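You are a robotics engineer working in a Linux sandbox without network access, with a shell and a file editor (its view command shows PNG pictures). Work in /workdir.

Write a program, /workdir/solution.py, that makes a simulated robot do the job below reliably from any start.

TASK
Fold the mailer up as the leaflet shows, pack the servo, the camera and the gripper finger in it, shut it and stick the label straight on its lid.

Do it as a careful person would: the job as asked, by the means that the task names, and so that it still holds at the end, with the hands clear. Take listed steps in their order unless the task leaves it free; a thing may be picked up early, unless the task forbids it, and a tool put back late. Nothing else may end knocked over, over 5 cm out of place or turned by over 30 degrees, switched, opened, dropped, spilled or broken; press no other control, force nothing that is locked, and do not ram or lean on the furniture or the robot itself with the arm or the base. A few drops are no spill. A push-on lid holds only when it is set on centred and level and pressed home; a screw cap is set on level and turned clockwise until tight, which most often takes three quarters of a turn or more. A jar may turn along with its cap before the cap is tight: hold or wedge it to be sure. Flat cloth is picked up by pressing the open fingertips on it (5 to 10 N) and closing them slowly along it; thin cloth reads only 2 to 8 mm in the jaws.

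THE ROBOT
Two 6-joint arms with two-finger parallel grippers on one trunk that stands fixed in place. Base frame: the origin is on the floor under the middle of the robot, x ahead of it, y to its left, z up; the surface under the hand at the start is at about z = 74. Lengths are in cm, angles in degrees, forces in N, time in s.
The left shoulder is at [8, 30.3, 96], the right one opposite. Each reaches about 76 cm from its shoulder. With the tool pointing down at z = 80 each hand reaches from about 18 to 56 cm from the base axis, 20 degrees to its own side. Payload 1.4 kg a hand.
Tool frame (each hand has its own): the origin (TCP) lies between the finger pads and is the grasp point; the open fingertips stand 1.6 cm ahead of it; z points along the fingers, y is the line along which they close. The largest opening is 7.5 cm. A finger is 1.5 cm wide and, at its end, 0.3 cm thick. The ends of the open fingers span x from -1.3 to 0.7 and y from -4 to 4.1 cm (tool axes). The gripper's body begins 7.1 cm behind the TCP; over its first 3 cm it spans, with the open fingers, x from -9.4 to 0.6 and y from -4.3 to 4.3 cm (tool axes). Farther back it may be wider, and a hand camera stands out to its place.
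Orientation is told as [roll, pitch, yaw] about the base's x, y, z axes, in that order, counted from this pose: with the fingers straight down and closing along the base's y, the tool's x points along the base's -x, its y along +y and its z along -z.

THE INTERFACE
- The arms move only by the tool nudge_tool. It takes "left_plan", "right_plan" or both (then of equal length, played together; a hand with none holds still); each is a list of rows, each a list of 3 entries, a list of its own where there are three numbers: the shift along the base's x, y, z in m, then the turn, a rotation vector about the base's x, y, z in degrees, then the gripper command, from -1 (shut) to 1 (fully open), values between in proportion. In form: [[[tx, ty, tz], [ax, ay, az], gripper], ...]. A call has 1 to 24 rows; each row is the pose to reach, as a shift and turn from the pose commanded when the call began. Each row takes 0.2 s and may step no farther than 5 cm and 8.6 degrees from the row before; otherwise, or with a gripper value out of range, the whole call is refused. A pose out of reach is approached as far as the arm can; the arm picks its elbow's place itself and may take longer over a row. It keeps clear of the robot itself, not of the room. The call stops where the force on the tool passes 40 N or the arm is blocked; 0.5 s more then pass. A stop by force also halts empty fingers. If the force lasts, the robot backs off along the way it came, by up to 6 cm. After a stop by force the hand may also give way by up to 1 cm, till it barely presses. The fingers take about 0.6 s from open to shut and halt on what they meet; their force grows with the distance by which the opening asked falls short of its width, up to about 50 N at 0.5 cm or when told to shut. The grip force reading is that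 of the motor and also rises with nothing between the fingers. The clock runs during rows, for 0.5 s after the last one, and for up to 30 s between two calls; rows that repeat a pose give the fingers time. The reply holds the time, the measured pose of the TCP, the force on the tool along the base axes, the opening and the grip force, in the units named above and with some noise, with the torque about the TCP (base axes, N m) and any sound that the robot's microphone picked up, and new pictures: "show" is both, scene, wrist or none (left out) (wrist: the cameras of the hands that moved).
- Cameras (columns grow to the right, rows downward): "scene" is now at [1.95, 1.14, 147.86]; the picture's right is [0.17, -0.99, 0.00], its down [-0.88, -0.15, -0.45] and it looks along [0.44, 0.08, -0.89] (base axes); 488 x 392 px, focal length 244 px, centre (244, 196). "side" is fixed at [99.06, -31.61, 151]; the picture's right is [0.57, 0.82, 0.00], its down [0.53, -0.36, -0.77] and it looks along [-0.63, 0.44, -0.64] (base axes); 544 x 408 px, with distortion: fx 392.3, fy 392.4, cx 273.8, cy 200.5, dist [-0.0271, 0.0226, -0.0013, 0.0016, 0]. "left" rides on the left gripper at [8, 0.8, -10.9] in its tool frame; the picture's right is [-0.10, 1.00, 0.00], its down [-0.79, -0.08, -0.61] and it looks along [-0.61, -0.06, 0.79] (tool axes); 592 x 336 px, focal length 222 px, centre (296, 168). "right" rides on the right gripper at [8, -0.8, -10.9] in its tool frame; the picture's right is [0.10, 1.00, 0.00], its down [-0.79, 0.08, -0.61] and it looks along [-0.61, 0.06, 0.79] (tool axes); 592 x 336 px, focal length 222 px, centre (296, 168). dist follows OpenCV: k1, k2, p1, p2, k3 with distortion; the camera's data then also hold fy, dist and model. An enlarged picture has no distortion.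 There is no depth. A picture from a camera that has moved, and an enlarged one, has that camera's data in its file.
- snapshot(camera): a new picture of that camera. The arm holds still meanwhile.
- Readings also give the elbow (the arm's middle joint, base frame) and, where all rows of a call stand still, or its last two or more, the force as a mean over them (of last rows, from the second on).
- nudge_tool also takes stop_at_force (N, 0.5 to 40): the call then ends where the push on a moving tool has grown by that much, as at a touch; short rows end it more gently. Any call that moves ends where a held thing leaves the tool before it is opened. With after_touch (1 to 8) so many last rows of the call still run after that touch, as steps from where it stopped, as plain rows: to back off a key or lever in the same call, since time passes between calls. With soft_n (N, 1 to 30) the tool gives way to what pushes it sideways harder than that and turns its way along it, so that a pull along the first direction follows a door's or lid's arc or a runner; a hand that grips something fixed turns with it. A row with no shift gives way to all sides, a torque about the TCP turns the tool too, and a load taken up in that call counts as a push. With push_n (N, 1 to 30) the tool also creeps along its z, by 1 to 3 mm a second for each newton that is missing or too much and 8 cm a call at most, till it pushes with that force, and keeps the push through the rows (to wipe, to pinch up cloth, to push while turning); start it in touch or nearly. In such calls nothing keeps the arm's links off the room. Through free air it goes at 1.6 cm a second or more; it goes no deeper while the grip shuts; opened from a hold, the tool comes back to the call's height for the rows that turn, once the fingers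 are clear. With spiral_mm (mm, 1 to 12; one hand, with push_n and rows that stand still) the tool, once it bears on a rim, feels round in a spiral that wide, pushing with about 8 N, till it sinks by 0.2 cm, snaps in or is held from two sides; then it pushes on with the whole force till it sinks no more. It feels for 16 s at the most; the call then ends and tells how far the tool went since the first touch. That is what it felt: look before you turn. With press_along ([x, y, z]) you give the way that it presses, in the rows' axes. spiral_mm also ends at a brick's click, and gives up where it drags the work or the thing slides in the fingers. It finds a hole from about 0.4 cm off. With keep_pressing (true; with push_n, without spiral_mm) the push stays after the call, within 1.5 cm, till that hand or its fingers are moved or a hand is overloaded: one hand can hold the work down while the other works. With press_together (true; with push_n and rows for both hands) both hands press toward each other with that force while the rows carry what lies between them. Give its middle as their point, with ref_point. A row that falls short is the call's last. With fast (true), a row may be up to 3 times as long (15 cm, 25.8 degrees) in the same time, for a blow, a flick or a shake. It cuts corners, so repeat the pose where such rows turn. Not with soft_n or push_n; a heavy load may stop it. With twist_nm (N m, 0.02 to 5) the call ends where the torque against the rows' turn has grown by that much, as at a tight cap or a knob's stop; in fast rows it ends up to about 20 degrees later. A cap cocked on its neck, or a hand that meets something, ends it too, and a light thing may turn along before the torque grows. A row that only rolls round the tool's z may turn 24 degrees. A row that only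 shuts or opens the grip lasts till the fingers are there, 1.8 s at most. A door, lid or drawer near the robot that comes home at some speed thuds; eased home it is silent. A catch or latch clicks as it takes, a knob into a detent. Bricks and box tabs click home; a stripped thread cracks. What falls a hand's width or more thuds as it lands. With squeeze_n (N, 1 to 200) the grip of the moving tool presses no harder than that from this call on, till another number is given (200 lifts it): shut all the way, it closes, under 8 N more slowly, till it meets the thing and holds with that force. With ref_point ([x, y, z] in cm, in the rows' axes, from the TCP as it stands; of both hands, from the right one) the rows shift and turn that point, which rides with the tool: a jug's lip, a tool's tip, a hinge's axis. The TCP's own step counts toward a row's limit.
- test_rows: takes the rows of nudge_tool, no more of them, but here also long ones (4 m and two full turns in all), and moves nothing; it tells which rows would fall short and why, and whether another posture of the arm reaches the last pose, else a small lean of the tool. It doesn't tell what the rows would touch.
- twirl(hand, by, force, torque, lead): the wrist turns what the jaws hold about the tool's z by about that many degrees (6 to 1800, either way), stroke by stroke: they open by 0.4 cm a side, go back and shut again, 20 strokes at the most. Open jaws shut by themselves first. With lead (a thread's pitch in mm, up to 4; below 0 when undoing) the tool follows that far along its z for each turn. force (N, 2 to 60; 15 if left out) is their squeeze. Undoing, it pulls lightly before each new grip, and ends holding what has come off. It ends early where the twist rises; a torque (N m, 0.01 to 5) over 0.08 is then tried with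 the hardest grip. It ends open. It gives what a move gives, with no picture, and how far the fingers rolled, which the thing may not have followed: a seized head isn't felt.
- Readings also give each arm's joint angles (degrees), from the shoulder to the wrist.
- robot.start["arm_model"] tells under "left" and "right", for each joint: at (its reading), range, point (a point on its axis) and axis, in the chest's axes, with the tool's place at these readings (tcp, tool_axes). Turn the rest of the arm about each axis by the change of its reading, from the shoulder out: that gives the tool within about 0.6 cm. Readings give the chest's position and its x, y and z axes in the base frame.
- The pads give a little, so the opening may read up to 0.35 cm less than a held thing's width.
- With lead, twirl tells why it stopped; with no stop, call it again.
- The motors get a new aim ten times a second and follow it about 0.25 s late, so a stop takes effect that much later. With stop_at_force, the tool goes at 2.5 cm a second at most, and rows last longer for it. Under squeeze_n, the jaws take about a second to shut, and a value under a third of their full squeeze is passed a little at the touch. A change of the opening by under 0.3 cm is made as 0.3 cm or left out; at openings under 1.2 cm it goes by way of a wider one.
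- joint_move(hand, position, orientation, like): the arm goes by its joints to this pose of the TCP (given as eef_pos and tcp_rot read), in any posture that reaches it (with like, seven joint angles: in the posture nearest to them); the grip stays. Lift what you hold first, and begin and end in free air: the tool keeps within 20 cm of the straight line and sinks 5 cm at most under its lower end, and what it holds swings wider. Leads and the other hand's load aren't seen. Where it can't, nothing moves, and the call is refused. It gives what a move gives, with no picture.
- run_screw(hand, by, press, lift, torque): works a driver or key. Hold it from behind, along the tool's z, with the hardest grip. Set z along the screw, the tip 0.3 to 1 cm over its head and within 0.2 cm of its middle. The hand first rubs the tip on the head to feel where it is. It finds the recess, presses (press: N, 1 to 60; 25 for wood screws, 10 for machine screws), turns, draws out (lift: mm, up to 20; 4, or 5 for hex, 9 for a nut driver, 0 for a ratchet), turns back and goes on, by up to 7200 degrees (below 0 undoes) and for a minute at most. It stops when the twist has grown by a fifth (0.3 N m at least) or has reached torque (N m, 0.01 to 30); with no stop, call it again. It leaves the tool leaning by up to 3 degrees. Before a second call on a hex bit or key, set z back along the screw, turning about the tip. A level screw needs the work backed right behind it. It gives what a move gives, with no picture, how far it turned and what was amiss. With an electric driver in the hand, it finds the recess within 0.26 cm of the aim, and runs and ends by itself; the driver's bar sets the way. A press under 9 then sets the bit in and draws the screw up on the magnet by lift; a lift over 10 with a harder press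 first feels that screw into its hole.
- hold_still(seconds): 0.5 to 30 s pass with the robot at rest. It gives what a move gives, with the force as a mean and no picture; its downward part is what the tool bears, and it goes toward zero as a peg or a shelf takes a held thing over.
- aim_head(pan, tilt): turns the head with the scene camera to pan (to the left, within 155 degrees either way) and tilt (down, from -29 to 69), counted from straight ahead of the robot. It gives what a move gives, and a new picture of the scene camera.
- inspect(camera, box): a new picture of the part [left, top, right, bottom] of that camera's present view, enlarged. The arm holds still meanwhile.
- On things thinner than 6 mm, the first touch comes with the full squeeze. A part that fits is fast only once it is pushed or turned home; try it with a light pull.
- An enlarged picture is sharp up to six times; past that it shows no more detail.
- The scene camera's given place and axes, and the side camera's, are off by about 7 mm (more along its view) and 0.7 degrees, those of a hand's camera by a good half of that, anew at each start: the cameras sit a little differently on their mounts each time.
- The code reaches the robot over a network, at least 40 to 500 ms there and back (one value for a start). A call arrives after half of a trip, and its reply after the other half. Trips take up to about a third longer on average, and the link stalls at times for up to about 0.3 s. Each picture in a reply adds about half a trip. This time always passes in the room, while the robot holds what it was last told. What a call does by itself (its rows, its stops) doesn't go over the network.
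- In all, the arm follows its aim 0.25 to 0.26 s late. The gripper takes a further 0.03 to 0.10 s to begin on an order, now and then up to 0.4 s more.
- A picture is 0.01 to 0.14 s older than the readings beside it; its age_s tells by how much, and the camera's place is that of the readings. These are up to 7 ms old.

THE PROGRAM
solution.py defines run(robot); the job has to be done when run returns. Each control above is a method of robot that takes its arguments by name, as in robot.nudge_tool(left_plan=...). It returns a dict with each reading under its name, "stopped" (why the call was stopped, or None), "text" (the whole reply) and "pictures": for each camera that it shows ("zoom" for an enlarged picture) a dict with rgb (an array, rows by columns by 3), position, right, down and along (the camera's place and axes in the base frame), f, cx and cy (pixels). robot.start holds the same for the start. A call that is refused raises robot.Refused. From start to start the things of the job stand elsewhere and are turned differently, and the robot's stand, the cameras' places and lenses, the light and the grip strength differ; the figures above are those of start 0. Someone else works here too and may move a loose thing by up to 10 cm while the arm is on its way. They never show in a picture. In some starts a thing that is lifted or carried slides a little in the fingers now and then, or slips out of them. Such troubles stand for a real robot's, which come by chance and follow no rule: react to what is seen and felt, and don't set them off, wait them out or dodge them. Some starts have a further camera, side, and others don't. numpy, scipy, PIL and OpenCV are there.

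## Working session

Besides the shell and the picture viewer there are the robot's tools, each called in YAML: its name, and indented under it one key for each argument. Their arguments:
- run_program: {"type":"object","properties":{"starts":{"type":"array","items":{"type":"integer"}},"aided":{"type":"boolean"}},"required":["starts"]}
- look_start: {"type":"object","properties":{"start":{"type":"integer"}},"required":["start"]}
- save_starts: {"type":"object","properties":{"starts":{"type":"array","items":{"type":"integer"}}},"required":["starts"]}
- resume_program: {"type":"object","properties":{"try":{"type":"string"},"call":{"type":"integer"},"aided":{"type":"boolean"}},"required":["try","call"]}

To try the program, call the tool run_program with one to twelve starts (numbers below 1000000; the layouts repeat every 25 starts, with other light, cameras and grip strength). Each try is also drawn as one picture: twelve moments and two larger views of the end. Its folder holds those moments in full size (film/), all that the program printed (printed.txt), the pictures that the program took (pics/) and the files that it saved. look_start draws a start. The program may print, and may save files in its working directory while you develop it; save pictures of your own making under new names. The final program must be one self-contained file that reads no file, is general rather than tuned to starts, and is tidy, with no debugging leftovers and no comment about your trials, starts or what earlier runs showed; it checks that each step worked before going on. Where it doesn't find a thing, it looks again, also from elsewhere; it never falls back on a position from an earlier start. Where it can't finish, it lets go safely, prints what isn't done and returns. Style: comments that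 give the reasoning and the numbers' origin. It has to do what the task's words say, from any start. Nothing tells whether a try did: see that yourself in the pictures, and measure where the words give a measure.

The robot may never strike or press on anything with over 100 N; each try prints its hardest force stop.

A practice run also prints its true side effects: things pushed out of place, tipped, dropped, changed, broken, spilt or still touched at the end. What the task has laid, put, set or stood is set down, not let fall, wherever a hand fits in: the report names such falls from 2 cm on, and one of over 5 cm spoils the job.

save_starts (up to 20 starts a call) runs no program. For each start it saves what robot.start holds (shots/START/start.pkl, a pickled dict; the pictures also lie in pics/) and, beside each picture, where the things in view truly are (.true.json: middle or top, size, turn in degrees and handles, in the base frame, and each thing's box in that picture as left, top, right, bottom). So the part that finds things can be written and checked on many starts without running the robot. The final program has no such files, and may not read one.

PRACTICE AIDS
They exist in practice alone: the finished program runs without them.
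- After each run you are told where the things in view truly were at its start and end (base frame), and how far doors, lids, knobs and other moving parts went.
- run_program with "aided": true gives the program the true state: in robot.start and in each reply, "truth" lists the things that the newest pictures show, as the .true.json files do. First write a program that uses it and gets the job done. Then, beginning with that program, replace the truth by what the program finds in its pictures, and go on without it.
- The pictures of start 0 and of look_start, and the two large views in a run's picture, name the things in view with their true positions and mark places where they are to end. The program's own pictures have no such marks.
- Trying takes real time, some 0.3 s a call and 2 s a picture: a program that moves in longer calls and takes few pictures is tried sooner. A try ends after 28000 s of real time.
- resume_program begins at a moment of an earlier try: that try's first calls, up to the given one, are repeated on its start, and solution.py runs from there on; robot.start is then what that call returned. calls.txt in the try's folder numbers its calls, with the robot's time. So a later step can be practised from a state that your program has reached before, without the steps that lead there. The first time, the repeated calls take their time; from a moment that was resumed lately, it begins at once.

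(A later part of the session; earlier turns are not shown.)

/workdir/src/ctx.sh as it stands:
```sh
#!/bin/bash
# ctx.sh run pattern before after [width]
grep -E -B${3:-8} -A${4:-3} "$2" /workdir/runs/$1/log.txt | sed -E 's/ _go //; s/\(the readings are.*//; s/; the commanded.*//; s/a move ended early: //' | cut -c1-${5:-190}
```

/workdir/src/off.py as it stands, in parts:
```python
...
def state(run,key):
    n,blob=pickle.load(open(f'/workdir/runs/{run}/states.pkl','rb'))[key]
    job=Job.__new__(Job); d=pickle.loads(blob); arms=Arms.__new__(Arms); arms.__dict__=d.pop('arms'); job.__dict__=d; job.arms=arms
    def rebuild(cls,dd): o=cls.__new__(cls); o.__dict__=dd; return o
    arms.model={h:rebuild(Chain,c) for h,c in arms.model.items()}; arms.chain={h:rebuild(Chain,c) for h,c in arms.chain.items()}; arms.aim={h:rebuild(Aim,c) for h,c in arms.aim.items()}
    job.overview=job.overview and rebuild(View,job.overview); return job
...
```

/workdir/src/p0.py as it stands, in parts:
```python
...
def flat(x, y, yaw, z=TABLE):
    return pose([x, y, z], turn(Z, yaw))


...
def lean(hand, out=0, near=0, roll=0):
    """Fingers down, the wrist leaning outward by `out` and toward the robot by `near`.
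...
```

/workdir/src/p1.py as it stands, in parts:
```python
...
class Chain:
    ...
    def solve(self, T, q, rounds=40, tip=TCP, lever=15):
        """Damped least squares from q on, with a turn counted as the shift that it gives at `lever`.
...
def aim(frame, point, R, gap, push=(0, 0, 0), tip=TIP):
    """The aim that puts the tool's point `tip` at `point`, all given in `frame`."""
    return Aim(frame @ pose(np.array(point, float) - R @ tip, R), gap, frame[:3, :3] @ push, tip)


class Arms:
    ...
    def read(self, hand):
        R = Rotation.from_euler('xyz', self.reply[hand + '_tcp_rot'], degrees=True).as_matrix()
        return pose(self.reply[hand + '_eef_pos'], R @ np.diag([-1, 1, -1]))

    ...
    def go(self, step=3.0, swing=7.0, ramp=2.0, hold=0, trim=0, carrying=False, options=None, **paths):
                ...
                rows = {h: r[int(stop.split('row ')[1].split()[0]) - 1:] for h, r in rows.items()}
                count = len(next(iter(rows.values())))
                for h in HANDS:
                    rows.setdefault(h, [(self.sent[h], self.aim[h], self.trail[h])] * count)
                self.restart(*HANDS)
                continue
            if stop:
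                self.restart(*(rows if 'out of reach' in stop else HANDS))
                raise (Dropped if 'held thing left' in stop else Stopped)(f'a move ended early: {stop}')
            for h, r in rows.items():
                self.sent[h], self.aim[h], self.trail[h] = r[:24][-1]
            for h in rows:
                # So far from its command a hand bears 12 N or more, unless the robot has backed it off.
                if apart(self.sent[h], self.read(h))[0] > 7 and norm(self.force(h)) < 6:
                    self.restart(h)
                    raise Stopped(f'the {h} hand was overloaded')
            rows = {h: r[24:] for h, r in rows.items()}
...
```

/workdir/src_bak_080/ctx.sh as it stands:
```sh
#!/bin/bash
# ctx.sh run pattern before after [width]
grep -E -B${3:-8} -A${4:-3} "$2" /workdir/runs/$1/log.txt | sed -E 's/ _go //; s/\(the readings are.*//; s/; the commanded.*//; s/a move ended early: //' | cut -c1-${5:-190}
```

```bash
cd /workdir/runs; for d in 081_*; do echo "## $d"; grep -E "FAILED|=== end|^CAL|^TOUCH" $d/log.txt | sed -E 's/a move ended early: //; s/\(the readings.*//; s/; the commanded.*//; s/^CAL.*\{/CAL {/; s/array//g' | cut -c1-150; done
```

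```text
## 081_start101
TOUCH []
CAL {'left': ([-0.1, -2. ,  4. ,  0.4,  0.7, -0.1]), 'right': ([-0. , -1.1,  2.4, -0.2,  0.6, -5. ])}
TOUCH [ 0. -0.  0.  0.  0.  0.]
CAL {'left': ([-0.2, -1.2,  2.7,  0.8, -0.1, -0.3]), 'right': ([-0.2, -1.6,  3.3, -0.6,  0.8, -5.5])}
=== end call 369 t 619 16:31:42
## 081_start102
TOUCH []
CAL {'left': ([-0.4, -1.6,  3.5,  1.9,  1.1,  2.8]), 'right': ([ 0.1, -1.9,  2.3, -0.5,  0.7, -1.4])}
FAILED Stopped('stopped in row 6 (left hand): the arm was blocked
TOUCH [-0.1  0.   0.   0.2 -0.2 -0.1]
CAL {'left': ([-0.3, -1.5,  2.5,  2.7,  0.8,  2.9]), 'right': ([ 0.1, -1.8,  2.1, -0.3,  0.3, -1.4])}
FAILED Failed('the left inner stands at only 21 degrees')
FAILED Stopped('stopped in row 8 (left hand): the force on the tool passed its limit at 40 N 
FAILED Stopped('stopped in row 4 (left hand): the force on the tool passed its limit at 40 N 
FAILED Stopped('stopped in row 5 (left hand): the force on the tool passed its limit at 40 N 
## 081_start103
TOUCH []
CAL {'left': ([-0.4, -1.2,  3. , -1.7,  0.1,  0.6]), 'right': ([-0.3, -1.4,  2.4, -1. , -0.9,  0.1])}
TOUCH [ 0.  -0.   0.  -0.  -0.  -0.1]
CAL {'left': ([-0.4, -1.7,  3.5, -1.9, -0.3,  0.8]), 'right': ([-0.2, -1.1,  2.2, -1. , -0.8, -0.1])}
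FAILED Failed('the right inner stands at only 20 degrees')
=== end call 373 t 748 16:34:59
## 081_start104
TOUCH []
CAL {'left': ([ 0.3, -1.5,  3. , -1.2,  2.2, -1.9]), 'right': ([-0.1, -1.4,  2.2, -0.6, -0.4,  3.1])}
TOUCH [-0.1  0.   0.  -0.  -0.  -0. ]
CAL {'left': ([ 0.3, -1.2,  2.2, -0.8,  1.8, -1.8]), 'right': ([-0.2, -1.1,  2.3, -1. , -0.7,  2.8])}
FAILED Failed('the left inner stands at only 17 degrees')
FAILED Failed('the left hand has no card between its fingers')
FAILED Failed('the left hand has no card between its fingers')
FAILED Failed('the left hand has no card between its fingers')
## 081_start106
TOUCH []
CAL {'left': ([-0.1, -1.2,  2.2, -4.7,  1.2, -0.2]), 'right': ([-0. , -1.3,  1.5, -0.8, -0.4, -0.3])}
TOUCH [-0.1  0.   0.4  0.1  0.  -0. ]
CAL {'left': ([-0.2, -1. ,  2.2, -5. ,  1. , -0.2]), 'right': ([-0. , -1.4,  2.4, -1.5, -0.2, -0.6])}
=== end call 396 t 794 16:36:11
## 081_start110
TOUCH []
CAL {'left': ([-0.9, -1.5,  3.7,  1.3,  0.2,  1.9]), 'right': ([ 0.3, -1.3,  2.3, -2.2,  1.6,  1.7])}
TOUCH [ 0.  -0.  -0.   0.1 -0.1  0. ]
CAL {'left': ([-0.6, -1.3,  2.2,  2.9, -0.4,  1.9]), 'right': ([ 0.4, -1.1,  1.9, -1.6,  1.6,  1.8])}
FAILED Failed('the right inner stands at only 19 degrees')
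FAILED Failed('the right hand is held up')
FAILED Failed('the right hand is held up')
FAILED Failed('the left hand has no card between its fingers')
## 081_start112
TOUCH []
CAL {'left': ([ 0. , -0.5,  3. ,  1.7,  0.1, -3.2]), 'right': ([-0.1, -2. ,  3.2,  0.3,  0.4, -1.6])}
TOUCH [-0.1  0.   0.   0.  -0.  -0. ]
CAL {'left': ([-0. , -1.5,  2.8,  2.1,  0.1, -3.4]), 'right': ([-0.2, -1.3,  2.8,  0.4, -0.1, -1.7])}
FAILED Stopped('stopped in row 12 (left hand): the arm was blocked (hand on something outside)
FAILED Dropped('stopped in row 5 (left hand): the held thing left the tool
=== end call 418 t 750 16:35:28
## 081_start114
TOUCH []
CAL {'left': ([-0. , -2.1,  3. ,  1.8, -0.5,  2.7]), 'right': ([-0. , -1.8,  4.1, -0. ,  0.9,  0.1])}
TOUCH [ 0.  0.  0.  0.  0. -0.]
CAL {'left': ([-0.2, -1.5,  3.3,  1.2, -0.2,  2.3]), 'right': ([-0.1, -1.4,  3.5,  0. ,  0.6,  0.1])}
FAILED Failed('the left inner stands at only 19 degrees')
FAILED Failed('the left inner stands at only 21 degrees')
FAILED Failed('the left inner stands at only 21 degrees')
## 081_start116
TOUCH []
CAL {'left': ([-0.1, -2.7,  4.4,  2.9,  1.3, -0.2]), 'right': ([ 0.1, -1.7,  2.7,  1.9,  0.1, -0.7])}
FAILED Stopped('stopped in row 7 (left hand): the arm was blocked (hand on something outside)
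FAILED Stopped('stopped in row 2 (left hand): the force on the tool passed its limit at 40 N 
FAILED Stopped('stopped in row 3 (left hand): the force on the tool passed its limit at 40 N 
## 081_start120
TOUCH []
CAL {'left': ([ 0. , -2.2,  3.2,  2.8, -0.2,  0.3]), 'right': ([ 0.1, -1.2,  2.3,  0.5,  1.8, -1.9])}
TOUCH [-0.  -0.   0.   0.  -0.1  0. ]
CAL {'left': ([-0. , -1.8,  2.9,  2.9, -0.3,  0.3]), 'right': ([-0. , -1.1,  2.2,  0.4,  1.7, -2.3])}
=== end call 349 t 705 16:34:22
## 081_start121
TOUCH []
CAL {'left': ([ 0.1, -0.6,  2.2, -2.5,  2.6, -4.8]), 'right': ([-0.3, -1.5,  2.6, -0.9, -0.6,  1.4])}
TOUCH [-0.1  0.  -0.   0.   0.   0. ]
CAL {'left': ([ 0.1, -0.7,  2.5, -2.5,  2.5, -5. ]), 'right': ([-0.4, -1.3,  2.5, -0.9, -0.6,  1.2])}
FAILED Stopped('out of reach')
FAILED Failed('the right hand has no card between its fingers')
FAILED Failed('the right hand has no card between its fingers')
## 081_start122
TOUCH []
CAL {'left': ([-0.1, -1.1,  1.9, -1.9,  0.3,  0.3]), 'right': ([-1.1, -1.3,  2.9,  1.7, -1.5, -2.3])}
TOUCH [-0.  -0.   0.   0.2 -0.2 -0. ]
CAL {'left': ([ 0.1, -1. ,  1.2, -1.3,  0.2,  0.4]), 'right': ([-0.7, -1.2,  1.7,  3.1, -1.9, -2. ])}
FAILED Failed('the left back ear stands at only 19 degrees')
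FAILED Failed('the left back ear stands at only 13 degrees')
FAILED Failed('a pose is out of reach')
```

```bash
cd /workdir/src; ./ctx.sh 081_start116 "FAILED" 7 3 200 | head -40; echo; ./ctx.sh 081_start102 "FAILED" 6 2 200 | head -60
```

```text
49 l[-21.1,0.1,12.4] e[-0.1,0.1,0.1] F[-1,-1,0] g00 r[21.2,-0.2,12.0] e[0.2,-0.2,-0.3] F[0,3,0] g00  
50 LOOK [ 46.   -1.8 -94.3] err [-0.8  0.  -0.3] n 259  
51 l[-21.1,0.1,1.7] e[-0.1,0.1,0.1] F[0,2,0] g00 r[21.0,0.2,1.7] e[0,0.2,0.2] F[0,-1,1] g00  
52 l[-21.2,0,0.6] e[-0.2,0,0.4] F[-1,1,8] g00 r[21.1,0,0.3] e[0.1,0,0.1] F[0,0,9] g00  
53 l[-21.0,-0.3,2.8] e[0,-0.3,-0.5] F[0,2,-2] g00 r[21.1,0,3.0] e[0.1,0,-0.3] F[0,1,-2] g00  
54 l[-11.6,10.6,3.8] e[0.4,1.6,2.2] F[-1,-3,6] g00 r[11.7,10,2.4] e[-0.3,1.0,0.8] F[1,-2,2] g00  
57 l[-12.0,9.6,2.0] e[0,0,0] F[-1,-6,0] g00 r[12.3,8.1,0.7] e[0,0,0] F[0,-1,1] g00  
FAILED Stopped('stopped in row 7 (left hand): the arm was blocked (hand on something outside)
58 l[-11.9,9.8,1.9] e[0.2,0.2,-0.1] F[0,2,0] g1.20  
59 r[12.0,8.1,0.7] e[-0.3,0,0] F[0,4,4] g1.20  
60 l[-12.9,8.9,6.9] e[0.2,-0.1,0.1] F[0,-4,0] g1.20  
--
68 LOOK [ 46.   -2.  -94.7] err [-0.8  0.1  0.3] n 260  
69 l[-20.9,-0.1,1.6] e[0.1,-0.1,0] F[0,-1,0] g00 r[21.0,-0.1,1.7] e[0,-0.1,0.1] F[0,0,1] g00  
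70 l[-21.0,-0.2,0.6] e[0,-0.2,0.4] F[0,1,8] g00 r[20.9,-0.2,0.4] e[-0.1,-0.2,0.1] F[1,-1,6] g00  
71 l[-20.9,-0.3,3.0] e[0.1,-0.3,-0.3] F[0,-1,0] g00 r[20.9,-0.3,3.3] e[-0.1,-0.3,0] F[1,-1,0] g00  
72 l[-11.4,10.5,4.1] e[0.6,1.5,2.5] F[-1,-1,5] g00 r[12.0,8.9,1.4] e[0,-0.1,-0.1] F[2,-5,1] g00  
73 l[-11.7,9.4,2.3] e[0.3,0.4,2.0] F[-3,-8,13] g00 r[12.0,8.9,0.4] e[0,-0.1,0.1] F[1,-2,6] g00  
76 l[-11.8,8.7,1.6] e[0,0,0] F[0,1,0] g00 r[12.0,8.9,0.7] e[0,0,0] F[-1,-2,0] g00  
FAILED Stopped('stopped in row 2 (left hand): the force on the tool passed its limit at 40 N 
77 l[-11.5,8.8,1.9] e[0.3,0.1,0.3] F[-1,-4,1] g1.20  
78 r[11.9,9.0,0.7] e[-0.1,0.1,0] F[0,1,2] g1.20  
79 l[-12.6,8.7,7.0] e[0.2,0.3,0.5] F[1,2,0] g1.20  
--
87 LOOK [ 46.   -1.9 -94.8] err [-0.8  0.   0.2] n 259  
88 l[-21.0,0,1.6] e[0,0,0] F[0,-1,1] g00 r[20.9,0.2,1.5] e[-0.1,0.2,0] F[1,-1,0] g00  
89 l[-21.0,0.1,0.7] e[0,0.1,0.4] F[0,1,9] g00 r[20.9,0,0.3] e[-0.1,0,0.1] F[0,-1,7] g00  
90 l[-20.9,-0.4,2.7] e[0.1,-0.4,-0.6] F[0,0,0] g00 r[20.8,-0.3,3.0] e[-0.2,-0.3,-0.3] F[0,-1,-2] g00  
91 l[-11.6,10.1,3.7] e[0.4,1.1,2.2] F[-1,-3,5] g00 r[11.8,9.0,1.6] e[-0.2,0,0] F[1,-3,1] g00  
92 l[-11.1,12.2,5.5] e[0.9,3.2,5.2] F[-8,-22,22] g00 r[12.0,8.8,0.4] e[0,-0.2,0.1] F[-1,1,7] g00  
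95 l[-12.3,7.6,2.3] e[0.3,0.9,1.5] F[-2,-3,0] g00 r[11.8,9.0,1.9] e[0,0,0] F[2,-2,0] g00  
FAILED Stopped('stopped in row 3 (left hand): the force on the tool passed its limit at 40 N 

STATE Ri=0 Rt=0 Rfe=0 Ro=-0 Rbe=0 F=0 Lfe=0 Li=0 Lt=1 Lo=0 B=0 Rw=0 Lbe=0 Lw=0

50 l[-21.2,0.1,0.4] e[-0.2,0.1,0.1] F[-1,0,7] g00 r[21.1,0,0.5] e[0.1,0,0.3] F[1,-2,7] g00  
51 l[-21.2,-0.2,3.0] e[-0.2,-0.2,-0.3] F[0,0,-1] g00 r[21.1,-0.3,3.0] e[0.1,-0.3,-0.3] F[-1,1,-1] g00  
52 l[-11.4,9.9,2.8] e[0.6,0.9,1.2] F[-2,-3,5] g00 r[11.8,9.2,1.6] e[-0.2,0.2,0] F[-1,1,0] g00  
53 l[-12.1,8.3,0.5] e[-0.1,-0.7,0.3] F[-2,-4,7] g00 r[11.9,9.1,0.7] e[-0.1,0.1,0.4] F[1,-3,7] g00  
54 l[-12.0,8.6,3.3] e[0,-0.4,0] F[0,2,-1] g00 r[11.8,8.7,3.2] e[-0.2,-0.3,-0.1] F[0,-3,0] g00  
57 l[-11.7,-8.7,0.8] e[0,-0.1,0] F[0,1,0] g00 r[12.0,-9.0,1.8] e[0,0,0] F[0,-1,0] g00  
FAILED Stopped('stopped in row 6 (left hand): the arm was blocked
58 l[-11.8,-8.8,0.9] e[-0.1,-0.1,0] F[0,0,-1] g1.20  
59 r[11.9,-9.0,1.9] e[-0.1,0,0.1] F[0,0,-1] g1.20  
--
95 l[-20.6,0.1,5.5] e[0.7,0.1,0.3] F[-9,0,7] g2.06 r[20.4,0.7,5.8] e[-0.9,0.7,0.6] F[8,0,9] g2.04  Li=45 Lt=10 Ri=52 
96 l[-25.2,0.1,4.2] e[0.2,0.1,0.2] F[0,1,0] g1.99 r[25.3,0,3.9] e[-0.1,0,-0.1] F[0,1,0] g1.99  Li=19 Lt=-0 Rt=0 Ri=24 
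97 l[-18.8,0.1,4.9] e[-0.6,0.1,0.5] F[-4,-3,4] g2.04 r[18.3,-0.1,4.6] e[0.1,-0.1,0.2] F[4,-1,1] g2.04  MAI(46.4,-4.1,0.1,-89) Li=43 Lt=9 Ro=10 Rt=14 Ri=86 
98 l[-25.1,-0.1,4.8] e[-0.1,-0.1,-0.2] F[0,1,-1] g1.99 r[25.0,-0.2,4.7] e[0,-0.2,-0.3] F[-1,1,0] g1.99  MAI(46.2,-3.3,0.2,-89) Li=20 Lt=1 Ro=1 Rt=1 Ri=42 
99 l[-25.2,-0.1,9.8] e[-0.2,-0.1,-0.2] F[1,0,-1] g1.99 r[24.9,-0.1,9.9] e[-0.1,-0.1,-0.1] F[-1,0,-1] g1.99  
100 LOOK [ 45.8  -3.4 -89.1] err [-0.4 -0.1 -0.1] n 258 moved {'Li': 21, 'Ri': 45}
FAILED Failed('the left inner stands at only 21 degrees')
101 l[-25.7,0.1,9.9] e[-0.1,0.1,0] F[0,1,0] g3.19  
102 r[22.5,-0.8,10.1] e[0,0,0] F[-1,-1,-1] g3.19  
--
=== 4,0 folding the back ears call 113 t 193 16:11:14
114 l[-16.9,9.4,11.2] e[0.1,0.4,0.2] F[-1,-2,0] g1.99 r[17.0,9.1,10.2] e[0,0.1,-0.8] F[0,2,-2] g1.99  
115 LOOK [ 45.8  -3.3 -89.2] err [-0.4 -0.2 -0.2] n 233  {'Lbe': 0, 'Rbe': 0}
116 l[-17.0,7.7,1.4] e[-0.4,-1.3,0.2] F[0,0,5] g1.99 r[16.4,9.2,1.5] e[-0.2,0.2,0.3] F[1,-4,1] g1.99  Li=8 Lt=-6 Lo=-2 
117 l[-17.2,7.2,0.4] e[-0.6,-1.8,0.4] F[-2,-1,8] g1.99 r[16.5,9.1,0.2] e[-0.1,0.1,0.2] F[0,2,6] g1.99  
120 l[-15.8,8.3,0.7] e[0.4,1.3,1.0] F[0,6,3] g1.99 r[15.0,9.4,0.8] e[0,0,0] F[0,1,-1] g1.99  MAI(46.6,-3.5,0.2,-91) Li=13 Lt=-3 
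FAILED Stopped('stopped in row 8 (left hand): the force on the tool passed its limit at 40 N 
121 l[-15.6,8.3,0.8] e[0.3,0,0.2] F[-1,-3,2] g3.19  
122 r[14.7,9.5,0.6] e[-0.3,0.1,-0.2] F[0,2,2] g3.19  
--
129 l[-41.7,-20.2,26.9] e[-0.1,-0.1,0.9] F[0,2,2] g00 r[34.5,-21.4,25.9] e[0.1,-0.1,-0.1] F[1,2,1] g00  
=== 4,0 folding the back ears call 129 t 216 16:12:02
130 l[-16.9,9.6,11.4] e[0.1,0.6,0.4] F[0,1,0] g1.99 r[16.8,9.3,11.1] e[-0.2,0.3,0.1] F[0,-2,1] g1.99  
131 LOOK [ 46.1  -3.3 -90.6] err [-0.4 -0.2  0.4] n 212  {'Lbe': 0, 'Rbe': 0}
132 l[-17.4,6.7,0.6] e[-0.8,-2.3,-0.6] F[-5,-16,5] g1.99 r[16.5,9.3,1.2] e[-0.1,0.3,0] F[1,-2,1] g1.99  Li=8 Lt=-6 Lo=-3 
135 l[-16.5,6.7,0.9] e[0.4,1.1,1.2] F[-1,3,2] g1.99 r[15.7,9.2,0.5] e[0,0,0] F[0,2,0] g1.99  Li=16 Lt=-2 Lo=0 
FAILED Stopped('stopped in row 4 (left hand): the force on the tool passed its limit at 40 N 
136 l[-16.3,6.6,0.9] e[0.2,-0.1,0] F[-1,0,2] g3.19  MAI(46.5,-2.7,0.2,-91) 
137 r[15.2,9.2,0.5] e[-0.4,0,0] F[1,-1,1] g3.19  
--
143 l[-16.8,9.6,11.8] e[0.2,0.6,0.8] F[-1,-2,0] g1.99 r[16.8,9.3,11.1] e[-0.2,0.3,0.1] F[0,1,1] g1.99  
144 LOOK [ 46.1  -2.9 -90.7] err [-0.4 -0.2  0.3] n 215  {'Lbe': 0, 'Rbe': -1}
145 l[-16.6,8.4,0.2] e[0,-0.6,-1.0] F[1,5,-1] g1.99 r[16.6,9.0,1.4] e[0,0,0.2] F[1,-4,0] g1.99  
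146 l[-16.6,8.6,0.2] e[0,-0.4,0.2] F[-2,-9,7] g1.99 r[16.6,9.1,0.3] e[0,0.1,0.3] F[1,2,4] g1.99  
147 l[-15.9,8.7,0.5] e[-0.8,-0.3,0.5] F[-13,-14,6] g2.06 r[14.3,9.1,0.3] e[-0.8,0.1,0.3] F[5,3,5] g2.04  MAI(46.5,-2.3,0.2,-91) 
150 l[-15.6,8.2,-0.2] e[0.2,0.7,0.3] F[3,5,1] g1.99 r[13.7,9.2,1.2] e[0,0,0] F[0,0,1] g1.99  
FAILED Stopped('stopped in row 5 (left hand): the force on the tool passed its limit at 40 N 

STATE Li=18 Lt=-0 Lfe=0 flap=0 Lo=0 Lbe=-0 lid=0 Rw=1 F=0 Lw=0 B=-0 Rbe=0 Rfe=1 Ro=3 Rt=1 Ri=45
```

View /workdir/runs/081_start116/film.png

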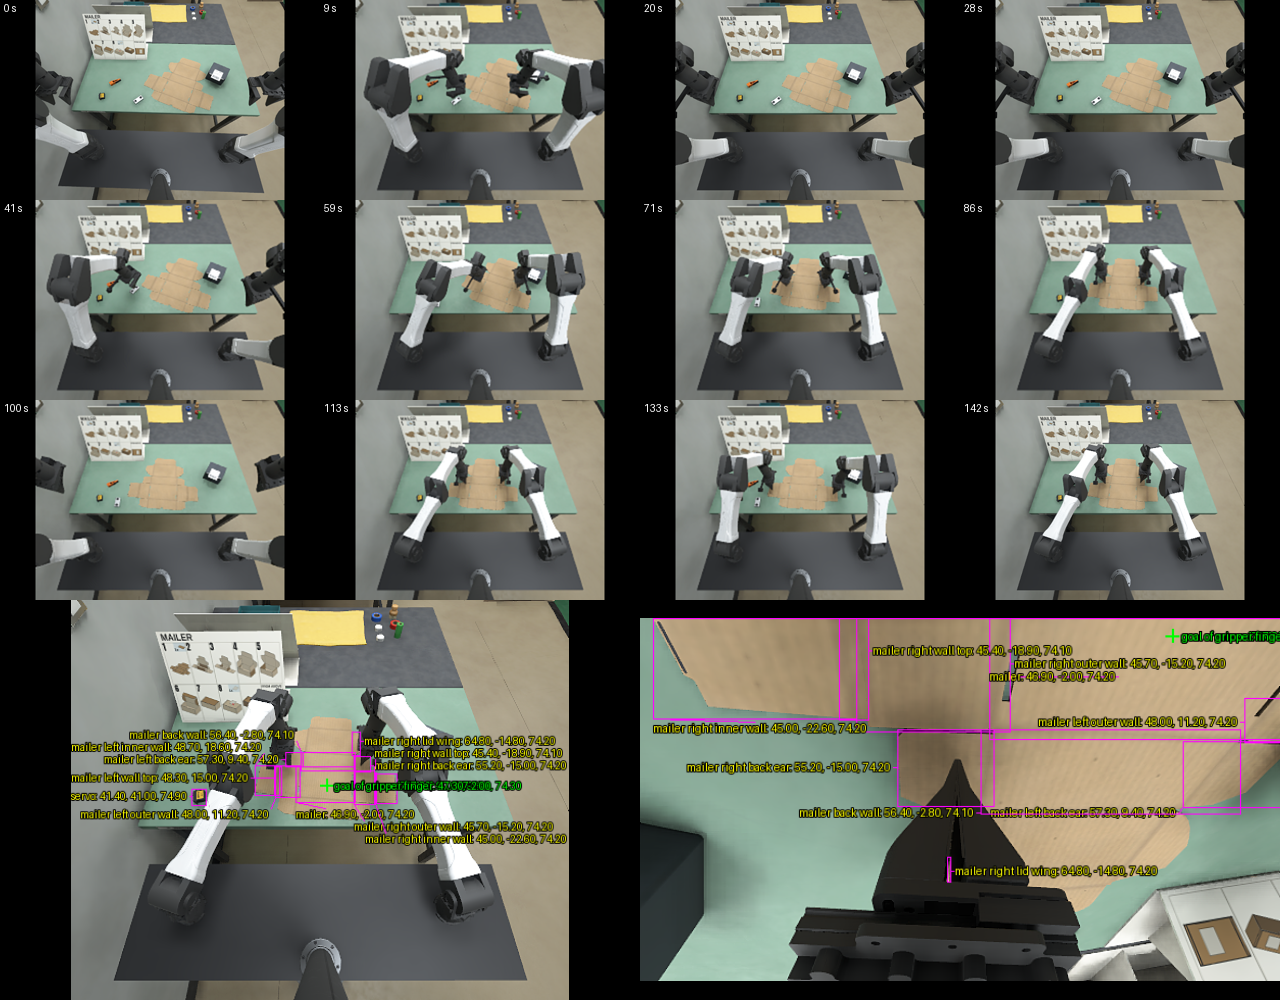

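```bash
cd /workdir/src; ./ctx.sh 081_start110 "FAILED.*right hand is held" 24 1 190 | head -27; echo; ./ctx.sh 081_start121 "FAILED.*reach" 16 1 190; echo;  ./ctx.sh 081_start112 "FAILED" 5 1 190
```

```text
143 r[9.5,9.5,4.3] e[0,0,0.1] F[0,-1,1] g0.20  Rbe=90 
144 r[9.7,5.6,5.1] e[0.2,-0.3,-0.4] F[-1,1,4] g0.20  B=41 
145 l[-9.3,5.1,10.3] e[0.1,-0.2,-0.2] F[-1,-3,0] g3.49  
146 l[-9.4,5.7,5.4] e[0.1,-0.1,0] F[0,-3,0] g3.49  
147 l[-9.5,5.8,5.3] e[-0.1,-0.1,-0.1] F[-1,-2,1] g0.21  Lbe=90 
148 l[-9.5,5.8,5.2] e[0,0,-0.2] F[0,-1,4] g0.20 r[9.7,5.6,5.3] e[0.3,-0.3,-0.2] F[-1,1,-1] g3.00  
149 r[18.7,-2.7,14.4] e[-0.1,0.1,0.4] F[-1,2,0] g3.49  
150 l[-9.5,1.5,3.1] e[0,-0.3,-0.2] F[0,-1,7] g0.20  F=76 B=91 
151 l[-9.5,1.3,2.8] e[0,-0.6,-0.5] F[0,-1,12] g0.20  
=== 8,1 folding the right side call 151 t 327 16:16:58
152 r[24.2,-1.5,10.3] e[-0.1,0,0.3] F[0,2,-1] g4.99  
153 LOOK [ 38.4   6.7 -91.1] err [-0.4 -0.1 -0.1] n 168  {'Ro': 0}
154 r[19.9,-1.3,2.3] e[1.0,0.2,-0.5] F[3,0,1] g5.03  MAI(38.6,7.0,0.1,-93) 
155 r[18.6,-0.6,4.2] e[-0.2,0.9,1.0] F[1,0,1] g0.21  MAI(38.7,7.4,0.1,-92) Ri=50 Rt=9 
156 r[11.0,-0.5,11.4] e[0,1.0,0.7] F[4,2,2] g0.21  MAI(38.6,7.4,0.1,-94) Lbe=94 Ri=27 Rt=4 Ro=69 
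157 r[14.7,-0.5,9.9] e[-0.4,1.0,0.4] F[-2,3,-1] g0.21  Ri=31 Ro=49 
158 r[15.1,-1.0,9.7] e[-0.1,0.5,0.2] F[0,3,0] g3.01  Ri=28 Ro=43 
159 r[15.6,-1.5,14.4] e[0,0,-0.1] F[0,0,0] g3.01  Ri=24 
=== 8,2 folding the right side call 159 t 341 16:17:55
160 r[20.8,2.6,7.5] e[0,-0.2,-0.2] F[-1,0,0] g2.50  Rt=0 Ro=26 
161 r[14.2,2.5,7.3] e[-0.4,-0.3,0] F[1,0,1] g6.31  Ro=32 
162 r[13.9,2.6,6.1] e[2.3,-0.2,-1.4] F[8,-1,4] g6.34  Ri=38 Rt=6 Ro=23 
163 r[12.7,2.5,5.0] e[3.5,-0.3,-2.3] F[12,-3,5] g6.10  MAI(38.8,9.1,0.1,-94) Lfe=101 Lbe=98 Ri=46 Rt=9 Ro=13 
164 r[12.3,2.2,3.4] e[4.4,-0.6,-3.2] F[10,-2,2] g6.10  MAI(38.8,9.6,0.1,-95) Lfe=105 Ri=56 Rt=13 Ro=1 
FAILED Failed('the right hand is held up')
165 l[-13.1,3.1,1.8] e[-1.4,0,0] F[-2,-1,4] g1.47  MAI(37.9,12.9,0.1,-93) Lfe=117 Lbe=130 Ri=42 Rt=7 Ro=11 B=62 
--

296 l[-13.1,6.1,15.1] e[0,-0.1,0] F[1,2,1] g3.50 r[13.0,6.1,15.1] e[-0.1,0,0] F[1,2,1] g3.50  
297 l[-13.1,6.1,15.0] e[0,0,-0.1] F[-1,1,1] g0.20 r[13.0,6.1,15.0] e[-0.1,0,-0.1] F[1,0,2] g0.20  
298 l[-8.6,1.8,15.1] e[-0.2,0.1,0] F[-1,-1,0] g0.20 r[8.6,1.7,14.9] e[0.2,0,-0.2] F[1,-2,-1] g0.20  CAM(40.6,-5.3,1.2,9) Rw=94 Lw=93 
299 l[-8.9,-2.3,10.9] e[-0.5,0,0.2] F[-1,-1,5] g0.20 r[8.7,-2.3,11.0] e[0.2,0,0.3] F[2,0,2] g0.20  MAI(41.0,-4.6,0.2,-80) GRI(42.0,-9.8,1.2,9) 
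=== 15,0 bending the flap call 299 t 509 16:27:04
300 l[-9.1,-2.4,10.8] e[-0.6,0,0.1] F[-2,-2,9] g0.20 r[8.7,-2.1,11.3] e[0.1,0.2,0.6] F[1,0,0] g0.20  CAM(41.0,-5.3,1.4,10,t1) 
301 r[8.8,-2.2,11.1] e[0.1,0.1,0.4] F[0,1,-2] g1.50  Rw=88 
302 r[8.8,-5.4,11.8] e[0.1,0,0.1] F[0,1,-1] g1.50  
303 r[16.0,-7.1,14.9] e[0,-0.1,-0.1] F[-1,-1,0] g3.00  lid=38 
305 r[14.3,-3.4,19.2] e[0,0.1,0] F[-2,-1,1] g3.00  
306 r[8.3,-3.3,19.3] e[0,0.1,0.1] F[-1,-1,1] g3.00  
307 r[8.2,-3.2,19.3] e[-0.1,0.2,0.1] F[-2,0,0] g0.20  
308 l[-9.2,-2.3,10.9] e[-0.6,0.1,0.2] F[0,0,2] g0.20 r[8.2,-3.2,19.3] e[-0.1,0.2,0.1] F[0,0,1] g0.20  Lw=90 
309 l[-9.0,-2.4,10.5] e[-0.2,0,-0.1] F[-1,0,1] g1.50  Lw=88 
310 l[-8.8,-5.5,11.7] e[0,0,0] F[1,1,-1] g1.50  
312 l[-11.4,-5.1,12.4] e[0,0,0] F[0,0,0] g3.00  
FAILED Stopped('out of reach')
313 l[-11.4,-5.3,12.3] e[0,-0.2,-0.1] F[0,0,-2] g4.20  

108 l[-2.5,3.0,9.8] e[0,0,-0.2] F[1,3,0] g00 r[2.0,-13.0,12.0] e[-0.2,0,0] F[-1,0,-1] g2.00  
109 LOOK [ 38.5  -2.1 -89.8] err [-0.8 -0.2 -0.8] n 164  {'F': 1}
110 l[-2.4,2.9,1.6] e[0.1,-0.1,0.1] F[-1,0,1] g00 r[2.2,-14.3,1.2] e[0,-0.1,0] F[0,1,0] g2.00  
111 l[-2.6,2.8,-0.1] e[-0.1,-0.2,-0.4] F[-1,-1,18] g00 r[2.4,-14.4,0.1] e[0.2,-0.2,0.1] F[0,0,5] g2.00  Lbe=95 
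114 l[-2.0,3.2,0.7] e[0,0,0] F[0,0,0] g00 r[2.3,-11.7,0.3] e[0,0,0] F[0,-1,0] g2.00  
FAILED Stopped('stopped in row 12 (left hand): the arm was blocked (hand on something outside)
115 l[-1.6,3.2,0.9] e[0.4,0,0.3] F[-1,1,2] g1.19  Lbe=92 
--
294 l[-37.2,6.5,0.6] e[-0.1,0.3,0.2] F[0,-1,1] g2.53  GRI(49.9,34.9,0.9,-147) 
295 l[-37.1,5.9,3.8] e[0,-0.3,-0.2] F[0,1,-2] g2.53  GRI(49.2,34.9,4.1,-147,t1) 
296 l[-17.2,0.1,4.2] e[-0.2,-0.1,-0.1] F[1,2,-2] g2.53  GRI(42.0,16.9,4.6,177,t1) 
297 LOOK [ 43.7  -0.7 -92.6] err [-0.7 -0.3 -0.6] n 154  
300 l[-11.5,-0.3,9.0] e[0,0,0] F[0,0,0] g00  GRI(41.3,15.7,0.9,171) 
FAILED Dropped('stopped in row 5 (left hand): the held thing left the tool
301 l[-11.5,-0.5,8.8] e[0,-0.2,-0.2] F[-1,0,-1] g1.20  
```

```bash
cd /workdir/src; ./ctx.sh 081_start104 "=== 12,0" 1 34 200; ./ctx.sh 081_start122 "FAILED.*ear stands at only 19" 14 0 190
```

```text
275 l[-15.1,-5.0,12.8] e[-0.1,0.2,0.1] F[1,2,0] g4.45  
=== 12,0 packing the gripper finger call 275 t 454 16:25:13
276 l[-38.1,-20.7,26.0] e[-0.1,-0.1,0] F[1,0,-1] g00 r[38.0,-19.5,25.8] e[0,0.1,-0.2] F[0,-1,0] g00  
277 LOOK [ 45.1  -0.3 -90.7] err [-0.3  0.2  0.3] n 197  
278 SPOT gripper finger 3.61 [  40.7   29.9 -176. ] err [-0.3  0.1  1. ]
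279 l[-30,-2.5,7.2] e[0.2,-0.1,-0.3] F[0,0,0] g5.81  
280 SPOT gripper finger 2.93 [  40.3   30.  -178. ] err [-0.7  0.2 -1. ]
281 l[-30.2,-3.0,3.1] e[0.1,-0.2,-0.2] F[1,1,1] g5.81  
282 SPOT gripper finger 3.32 [  40.5   30.1 -178. ] err [-0.5  0.3 -1. ]
283 l[-30.6,-2.7,0.5] e[-0.2,-0.1,0] F[0,-1,1] g5.81  
284 l[-30.5,-2.5,0.6] e[0,0.1,0.1] F[0,-1,0] g2.55  GRI(41.0,30.1,0.9,-175) 
285 l[-30.4,-2.9,3.8] e[0,-0.3,-0.1] F[1,0,-2] g2.55  GRI(40.5,30.1,4.3,-175) 
286 l[-16.8,0.2,4.1] e[0.2,0,-0.1] F[0,-1,0] g2.51  GRI(43.7,16.4,2.5,-180,t24) 
287 LOOK [ 45.1  -0.3 -90.7] err [-0.3  0.2  0.3] n 195  
288 l[6.4,3.2,7.3] e[1.2,1.6,3.6] F[-4,-4,7] g2.51  MAI(48.6,-18.5,0.1,-88) SER(46.7,-14.0,1.2,-177) CAM(48.1,-18.9,1.2,1) GRI(46.1,-7.1,5.5,-178,t28) 
289 l[7.4,4.8,7.2] e[2.2,2.6,5.0] F[-2,-3,7] g2.51  MAI(49.7,-19.6,0.1,-91) SER(48.0,-15.0,1.2,-180) CAM(49.2,-19.9,1.2,-1) GRI(47.7,-8.1,5.4,-177,t31) Lt=88 
290 l[7.3,4.7,6.9] e[2.1,2.5,6.1] F[-5,-6,17] g2.51  GRI(47.9,-8.3,5.1,-174,t36) 
291 l[7.2,4.9,6.9] e[2.0,2.7,6.2] F[-2,-2,11] g3.57  MAI(49.8,-20.0,0.1,-91) SER(48.1,-15.4,1.2,-180) CAM(49.3,-20.3,1.2,-2) GRI(48.8,-6.1,1.5,-173,t90) 
292 l[5.2,2.3,5.1] e[0,0.1,1.3] F[0,-1,0] g3.57  
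293 l[-14.8,-1.8,13.0] e[0.2,0,0.3] F[1,1,0] g3.57  
=== 13,0 checking what is packed call 293 t 478 16:26:08
294 l[-38.1,-20.7,26.0] e[0,-0.2,0] F[1,-1,-2] g00 r[38.0,-19.5,25.9] e[0,0.1,-0.1] F[1,-1,-1] g00  
295 SPOT servo 2.26 [ 48.7 -13.8 -72. ] err [  0.6   1.6 108. ]
295 SPOT camera 1.96 [ 43.1 -11.2  58. ] err [-6.2  9.1 60. ]
295 SPOT gripper finger 3.06 [  48.7   -6.3 -160. ] err [-0.1 -0.2 13. ]
=== 14,0 bending the wings call 295 t 481 16:26:13
296 l[-21.0,2.0,21.8] e[0,0,-0.2] F[0,-4,-2] g3.50 r[21.0,2.0,22.1] e[0,0,0.1] F[0,-3,-1] g3.50  
297 l[-17.6,6.2,20.4] e[0.2,0.1,0.1] F[0,2,1] g3.50 r[17.8,6.4,20.5] e[0,0.3,0.2] F[-1,-3,-1] g3.50  
298 LOOK [ 45.1  -0.3 -90.7] err [-4.7 19.7  0.3] n 11  
299 l[-13.2,5.9,14.9] e[-0.1,-0.3,-0.2] F[-1,0,1] g3.50 r[13.1,6.2,15.1] e[0,0.1,0] F[0,1,1] g3.50  
300 l[-13.2,5.8,14.7] e[-0.1,-0.4,-0.4] F[0,-2,-1] g00 r[13.1,6.1,14.7] e[0,-0.1,-0.4] F[0,-1,0] g00  
FAILED Failed('the left hand has no card between its fingers')
301 l[-12.2,5.7,13.4] e[0,-0.1,-0.1] F[1,-1,1] g1.22  
302 r[12.1,6.0,13.3] e[0,0,-0.2] F[1,0,1] g1.22  
303 l[-15.9,5.6,16.9] e[-0.4,-0.1,-0.3] F[0,-1,-1] g1.22  
304 l[-15.7,5.9,23.3] e[-0.2,0.1,0.1] F[0,-2,-1] g1.22  
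108 LOOK [ 41.9   7.1 -89.1] err [-0.2 -0.2 -0.1] n 255 moved {'Li': 35, 'Ri': 57}
=== 4,0 folding the back ears call 108 t 233 16:13:27
109 l[-16.9,8.9,11.1] e[0.1,-0.1,0.1] F[-1,-2,0] g2.00 r[16.9,9.0,11.2] e[-0.1,0,0.2] F[2,-3,-1] g1.98  
110 LOOK [ 41.9   7.1 -89.1] err [-0.2 -0.2 -0.1] n 258  {'Lbe': 0, 'Rbe': 0}
111 l[-16.6,8.5,1.1] e[0,-0.5,-0.1] F[-1,-3,1] g2.00 r[16.2,9.3,1.4] e[-0.4,0.3,0.2] F[1,1,2] g1.98  
112 l[-16.6,8.3,0.1] e[0,-0.7,0.1] F[-1,-2,5] g2.00 r[16.5,8.7,0.2] e[-0.1,-0.3,0.2] F[-1,0,7] g1.96  
113 l[-15.0,8.5,0.1] e[0.1,-0.5,0.1] F[-8,-1,4] g2.07 r[14.1,9.0,0.3] e[-1.0,0,0.3] F[6,1,4] g2.02  
114 l[-11.5,9.0,3.9] e[2.3,0,0.2] F[0,0,0] g2.00 r[11.1,8.9,4.4] e[-2.7,-0.1,0.7] F[1,-1,-1] g1.98  MAI(42.5,6.9,0.2,-90) Rbe=10 Lbe=6 
115 l[-16.9,8.7,2.5] e[0.1,-0.3,-0.5] F[2,3,0] g2.00 r[16.9,8.8,2.7] e[-0.1,-0.2,-0.3] F[-2,5,0] g1.98  
116 l[-16.3,9.0,0.5] e[0,0,0.2] F[0,2,0] g00 r[16.2,9.2,0.7] e[-0.1,0.2,0.4] F[-1,-1,0] g00  
117 l[-13.1,8.9,3.9] e[-1.3,-0.1,0.3] F[-3,2,2] g00 r[12.7,10.2,4.7] e[0.9,1.2,1.1] F[6,-2,3] g00  Rbe=49 Lbe=47 
118 l[-5.4,9.0,1.0] e[-0.1,0,-0.2] F[-1,1,2] g00 r[5.5,8.7,0.7] e[0.2,-0.3,-0.5] F[0,4,3] g00  MAI(42.7,1.0,0.2,-90) Rbe=64 Lbe=11 
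119 l[-20.2,8.9,11.9] e[-0.2,-0.1,-0.1] F[1,-1,0] g00 r[20,9.0,11.7] e[0,0,-0.3] F[-2,5,0] g00  Lbe=19 
120 LOOK [ 42.4   0.9 -90.1] err [-0.2 -0.1 -0.1] n 246 moved {'Lbe': 19, 'Rbe': 65}
FAILED Failed('the left back ear stands at only 19 degrees')
```

```bash
cd /workdir/src; cat > /tmp/a.py <<'EOF'
exec(open('/workdir/src/off.py').read())
J=state('081_start120',(4,0)); print(J.arms.model['left'].range)
c=J.arms.model['left']
for x,y in ((47.5,15),(47.5,10),(49.5,15),(51,10),(55,9),(55,13),(47.5,25),(38.5,25),(47,25)):
    o=[]
    for near in (0,8,16,24):
        a=aim(flat(x,y,-90),[0,0,0],lean('left',8,near),0); q,ok=c.solve(a.T,c.at,100); o.append(f'{q[2]:.0f}{"" if ok else "!"}')
    print(x,y,round(np.hypot(x-8,y-30.3),1),o)
EOF
python3 /tmp/a.py; for s in 101 103 120 106; do ./ctx.sh 081_start$s "=== 8,1" 0 16 150 | sed -E 's/F\[[^]]*\] //g' | tail -15; done; grep -h -A5 "=== 13,0" ../runs/081_*/log.txt | grep SPOT | awk '{$1="";$2=""; print}' | tr '\n' ';'
```

```text
[[-148.  173.]
 [ -88.  118.]
 [   2.  175.]
 [ -88.   88.]
 [   2.  178.]
 [-118.  118.]]
47.5 15 42.4 ['70', '85', '97', '108']
47.5 10 44.4 ['63', '79', '91', '102']
49.5 15 44.2 ['61', '77', '91', '102']
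51 10 47.6 ['41', '64', '79', '92']
55 9 51.6 ['22!', '33', '60', '76']
55 13 50.1 ['22!', '45', '66', '81']
47.5 25 39.9 ['77', '90', '102', '113']
38.5 25 31.0 ['108', '118', '128', '137']
47 25 39.4 ['79', '92', '104', '115']
159 LOOK [ 38.8   1.9 -92.1] err [-0.7 -0.1 -0.1] n 178  {'Ro': 0}
160 r[19.2,-1.7,2.5] e[0.4,-0.2,-0.2] g5.01  
161 r[18.7,-1.7,3.1] e[-0.1,-0.2,0] g0.21  Ri=49 Rt=8 Ro=4 
162 r[10.7,-1.4,10.4] e[-0.3,0.1,-0.3] g0.21  Ri=17 Rt=-1 Ro=82 
163 r[14.8,-1.4,9.3] e[-0.3,0.1,-0.3] g0.21  Ri=27 Ro=56 
164 r[15.0,-1.3,9.3] e[-0.1,0.2,-0.3] g3.01  Ro=49 
165 r[15.5,-1.6,14.5] e[0,-0.1,0] g3.01  
=== 8,2 folding the right side call 165 t 289 16:16:34
166 r[20.7,2.5,7.6] e[0,-0.3,-0.1] g2.51  Ro=38 
167 r[14.2,2.8,7.6] e[-0.4,0,0.3] g6.30  Ri=39 Rt=5 Ro=75 
168 r[11.2,2.9,7.9] e[-0.4,0.1,0.3] g6.30  Rw=-3 Ri=44 Ro=90 
169 r[8.3,3.0,8.1] e[-0.9,0.2,0.8] g6.02  Ri=57 Rt=11 
170 r[8.0,3.5,7.3] e[0,0.7,0.7] g6.34  Ri=66 
171 r[7.9,3.5,6.1] e[0.3,0.7,0.5] g5.65  Ri=88 
172 r[8.1,3.3,5.0] e[0.4,0.5,0.3] g4.82  Ri=110 
156 LOOK [ 38.9   1.9 -91.7] err [-0.5  0.1  0.3] n 203  {'Ro': 0}
157 r[19.3,-1.6,2.5] e[0.4,-0.1,-0.3] g5.02  Ri=30 
158 r[18.7,-1.6,3.2] e[-0.1,-0.1,0] g0.21  Ri=48 Rt=8 Ro=6 
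159 r[10.7,-1.6,10.3] e[-0.3,-0.1,-0.4] g0.21  Ri=17 Rt=-1 Ro=82 
160 r[14.7,-1.6,9.2] e[-0.4,-0.1,-0.4] g0.21  Ri=26 Ro=56 
161 r[15.0,-1.5,9.4] e[-0.1,0,-0.2] g3.00  Ro=49 
162 r[15.6,-1.6,14.5] e[0,-0.1,0] g3.00  
=== 8,2 folding the right side call 162 t 340 16:18:17
163 r[20.8,2.4,7.6] e[0,-0.4,-0.1] g2.52  Ro=39 
164 r[14.2,2.7,7.6] e[-0.4,-0.1,0.3] g6.30  Ri=36 Rt=5 Ro=76 
165 r[11.2,2.8,7.8] e[-0.4,0,0.3] g6.30  Ri=41 Ro=90 
166 r[8.3,3.1,8.3] e[-0.9,0.3,1.0] g6.03  Ri=53 Rt=12 
167 r[8.0,3.6,7.4] e[0,0.8,0.8] g6.32  Ri=62 
168 r[7.9,3.6,6.4] e[0.3,0.8,0.7] g5.65  Ri=80 
169 r[8.0,3.6,5.3] e[0.3,0.8,0.6] g4.98  Ri=103 
127 LOOK [ 38.6   2.  -90.4] err [-0.6 -0.3 -0.4] n 224  {'Ro': -1}
128 r[19.1,-1.7,2.5] e[0.2,-0.2,-0.2] g5.01  
129 r[18.8,-1.6,3.3] e[0,-0.1,0.1] g0.19  Ri=50 Rt=8 Ro=4 
130 r[10.7,-1.4,10.5] e[-0.3,0.1,-0.1] g0.19  MAI(38.9,2.0,0.2,-91) Ri=17 Rt=-1 Ro=83 
131 r[14.8,-1.3,9.4] e[-0.4,0.2,-0.1] g0.19  Ri=26 Ro=57 
132 r[15.0,-1.3,9.6] e[-0.1,0.2,0.1] g3.01  Ro=49 
133 r[15.5,-1.5,14.6] e[-0.1,0,0.1] g3.01  
=== 8,2 folding the right side call 133 t 290 16:16:07
134 r[20.7,2.5,7.5] e[0,-0.3,-0.1] g2.50  Ro=39 
135 r[14.4,2.7,7.5] e[-0.2,-0.1,0.2] g6.30  Ri=36 Rt=4 Ro=76 
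136 r[11.2,2.9,7.9] e[-0.4,0.1,0.3] g6.29  Ri=42 Rt=7 Ro=90 
137 r[8.3,3.2,8.2] e[-0.9,0.4,0.9] g6.02  Ri=54 Rt=12 
138 r[8.0,3.5,7.4] e[0.1,0.7,0.8] g6.32  Ri=64 
139 r[7.9,3.6,6.2] e[0.3,0.8,0.6] g5.63  Ri=84 Rbe=92 
140 r[8.0,3.6,5.2] e[0.3,0.8,0.4] g4.99  Ri=106 
186 LOOK [ 37.6  -2.6 -98.8] err [ 0.1 -0.   0.2] n 111 moved {'Ro': 2}
187 r[24.4,-1.1,10] e[0.1,0.1,0] g5.00  
188 LOOK [ 37.5  -2.7 -99.4] err [ 0.  -0.1 -0.4] n 121  {'Ro': 3}
189 r[19.3,-1.6,2.4] e[0.4,-0.1,-0.3] g5.00  MAI(37.4,-2.7,0.6,-100,t3) Ri=28 
190 r[18.5,-1.6,3.4] e[-0.3,-0.1,0.2] g0.22  Ri=47 Rt=9 Ro=3 
191 r[10.7,-1.6,10.3] e[-0.3,-0.1,-0.3] g0.22  Ri=18 Rt=-0 Ro=78 Lbe=98 
192 r[14.5,-1.7,9.4] e[-0.6,-0.2,-0.2] g0.22  Ri=26 Ro=52 Lfe=104 
193 r[15.1,-1.7,9.3] e[-0.1,-0.2,-0.2] g3.01  Ro=45 B=90 
194 r[15.4,-1.5,14.6] e[-0.2,0,0.1] g3.01  
=== 8,2 folding the right side call 194 t 397 16:20:17
195 r[20.7,2.7,7.6] e[0,-0.1,0] g2.50  Ro=37 
196 r[14.3,2.9,7.7] e[-0.3,0.1,0.4] g6.30  Ri=31 Rt=3 Ro=75 
197 r[11.4,2.9,7.8] e[-0.2,0.1,0.2] g6.28  Ri=37 Rt=8 Ro=90 
198 r[8.2,3.2,8.4] e[-1.0,0.4,1.1] g6.01  MAI(37.5,-2.4,0.3,-100,t1) Ri=51 Rt=12 Lfe=100 
199 r[7.4,3.4,7.5] e[-0.5,0.6,1.0] g6.32  Ri=59 Lfe=97 
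  servo 3.25 [ 41.7 5.9 178. ] err [-0.4 -0.1 -1. ];  camera 3.44 [42.9 0.8 -2. ] err [-0.5 -0.1 -1. ];  gripper finger 3.56 [44.2 -3.8 0. ] err [-0.3 -0. 1. ];  servo 3.53 [ 43.1 5.7 178. ] err [-0.2 0. 1. ];  camera 3.42 [43.4 0.9 -4. ] err [-0.4 0.1 -1. ];  gripper finger 3.50 [44.3 -3.5 0. ] err [-0.1 0.1 1. ];  servo 2.26 [ 48.7 -13.8 -72. ] err [ 0.6 1.6 108. ];  camera 1.96 [ 43.1 -11.2 58. ] err [-6.2 9.1 60. ];  gripper finger 3.06 [ 48.7 -6.3 -160. ] err [-0.1 -0.2 13. ];  servo 3.52 [44.1 4.2 0. ] err [ 0.3 0.2 -1. ];  camera 3.45 [44.4 -1.7 0. ] err [0.1 0. 0. ];  gripper finger 3.51 [45.3 -6.1 0. ] err [0.2 0.2 1. ];  servo 3.06 [ 42.5 2.9 178. ] err [-0.5 -0.4 -2. ];  camera 3.42 [43.4 -1.9 -2. ] err [-0.6 -0.3 -1. ];  gripper finger 3.43 [ 42.7 -6.1 176. ] err [-0.5 -0.3 -1. ];  servo 3.09 [ 40.4 4. -178. ] err [-0.2 -0.4 -1. ];  camera 3.37 [42.1 -0.5 2. ] err [ -0.5 -0.4 -180. ];  gripper finger 3.38 [ 40.9 -4.7 180. ] err [-0.3 -0.4 0. ];  servo 3.12 [ 40. -0.1 -170. ] err [-0.2 0. 0. ];  camera 3.33 [40.1 -5.1 8. ] err [-0.5 0.1 0. ];  gripper finger 3.53 [41.3 -9.6 8. ] err [-0.3 0.2 1. ];
```

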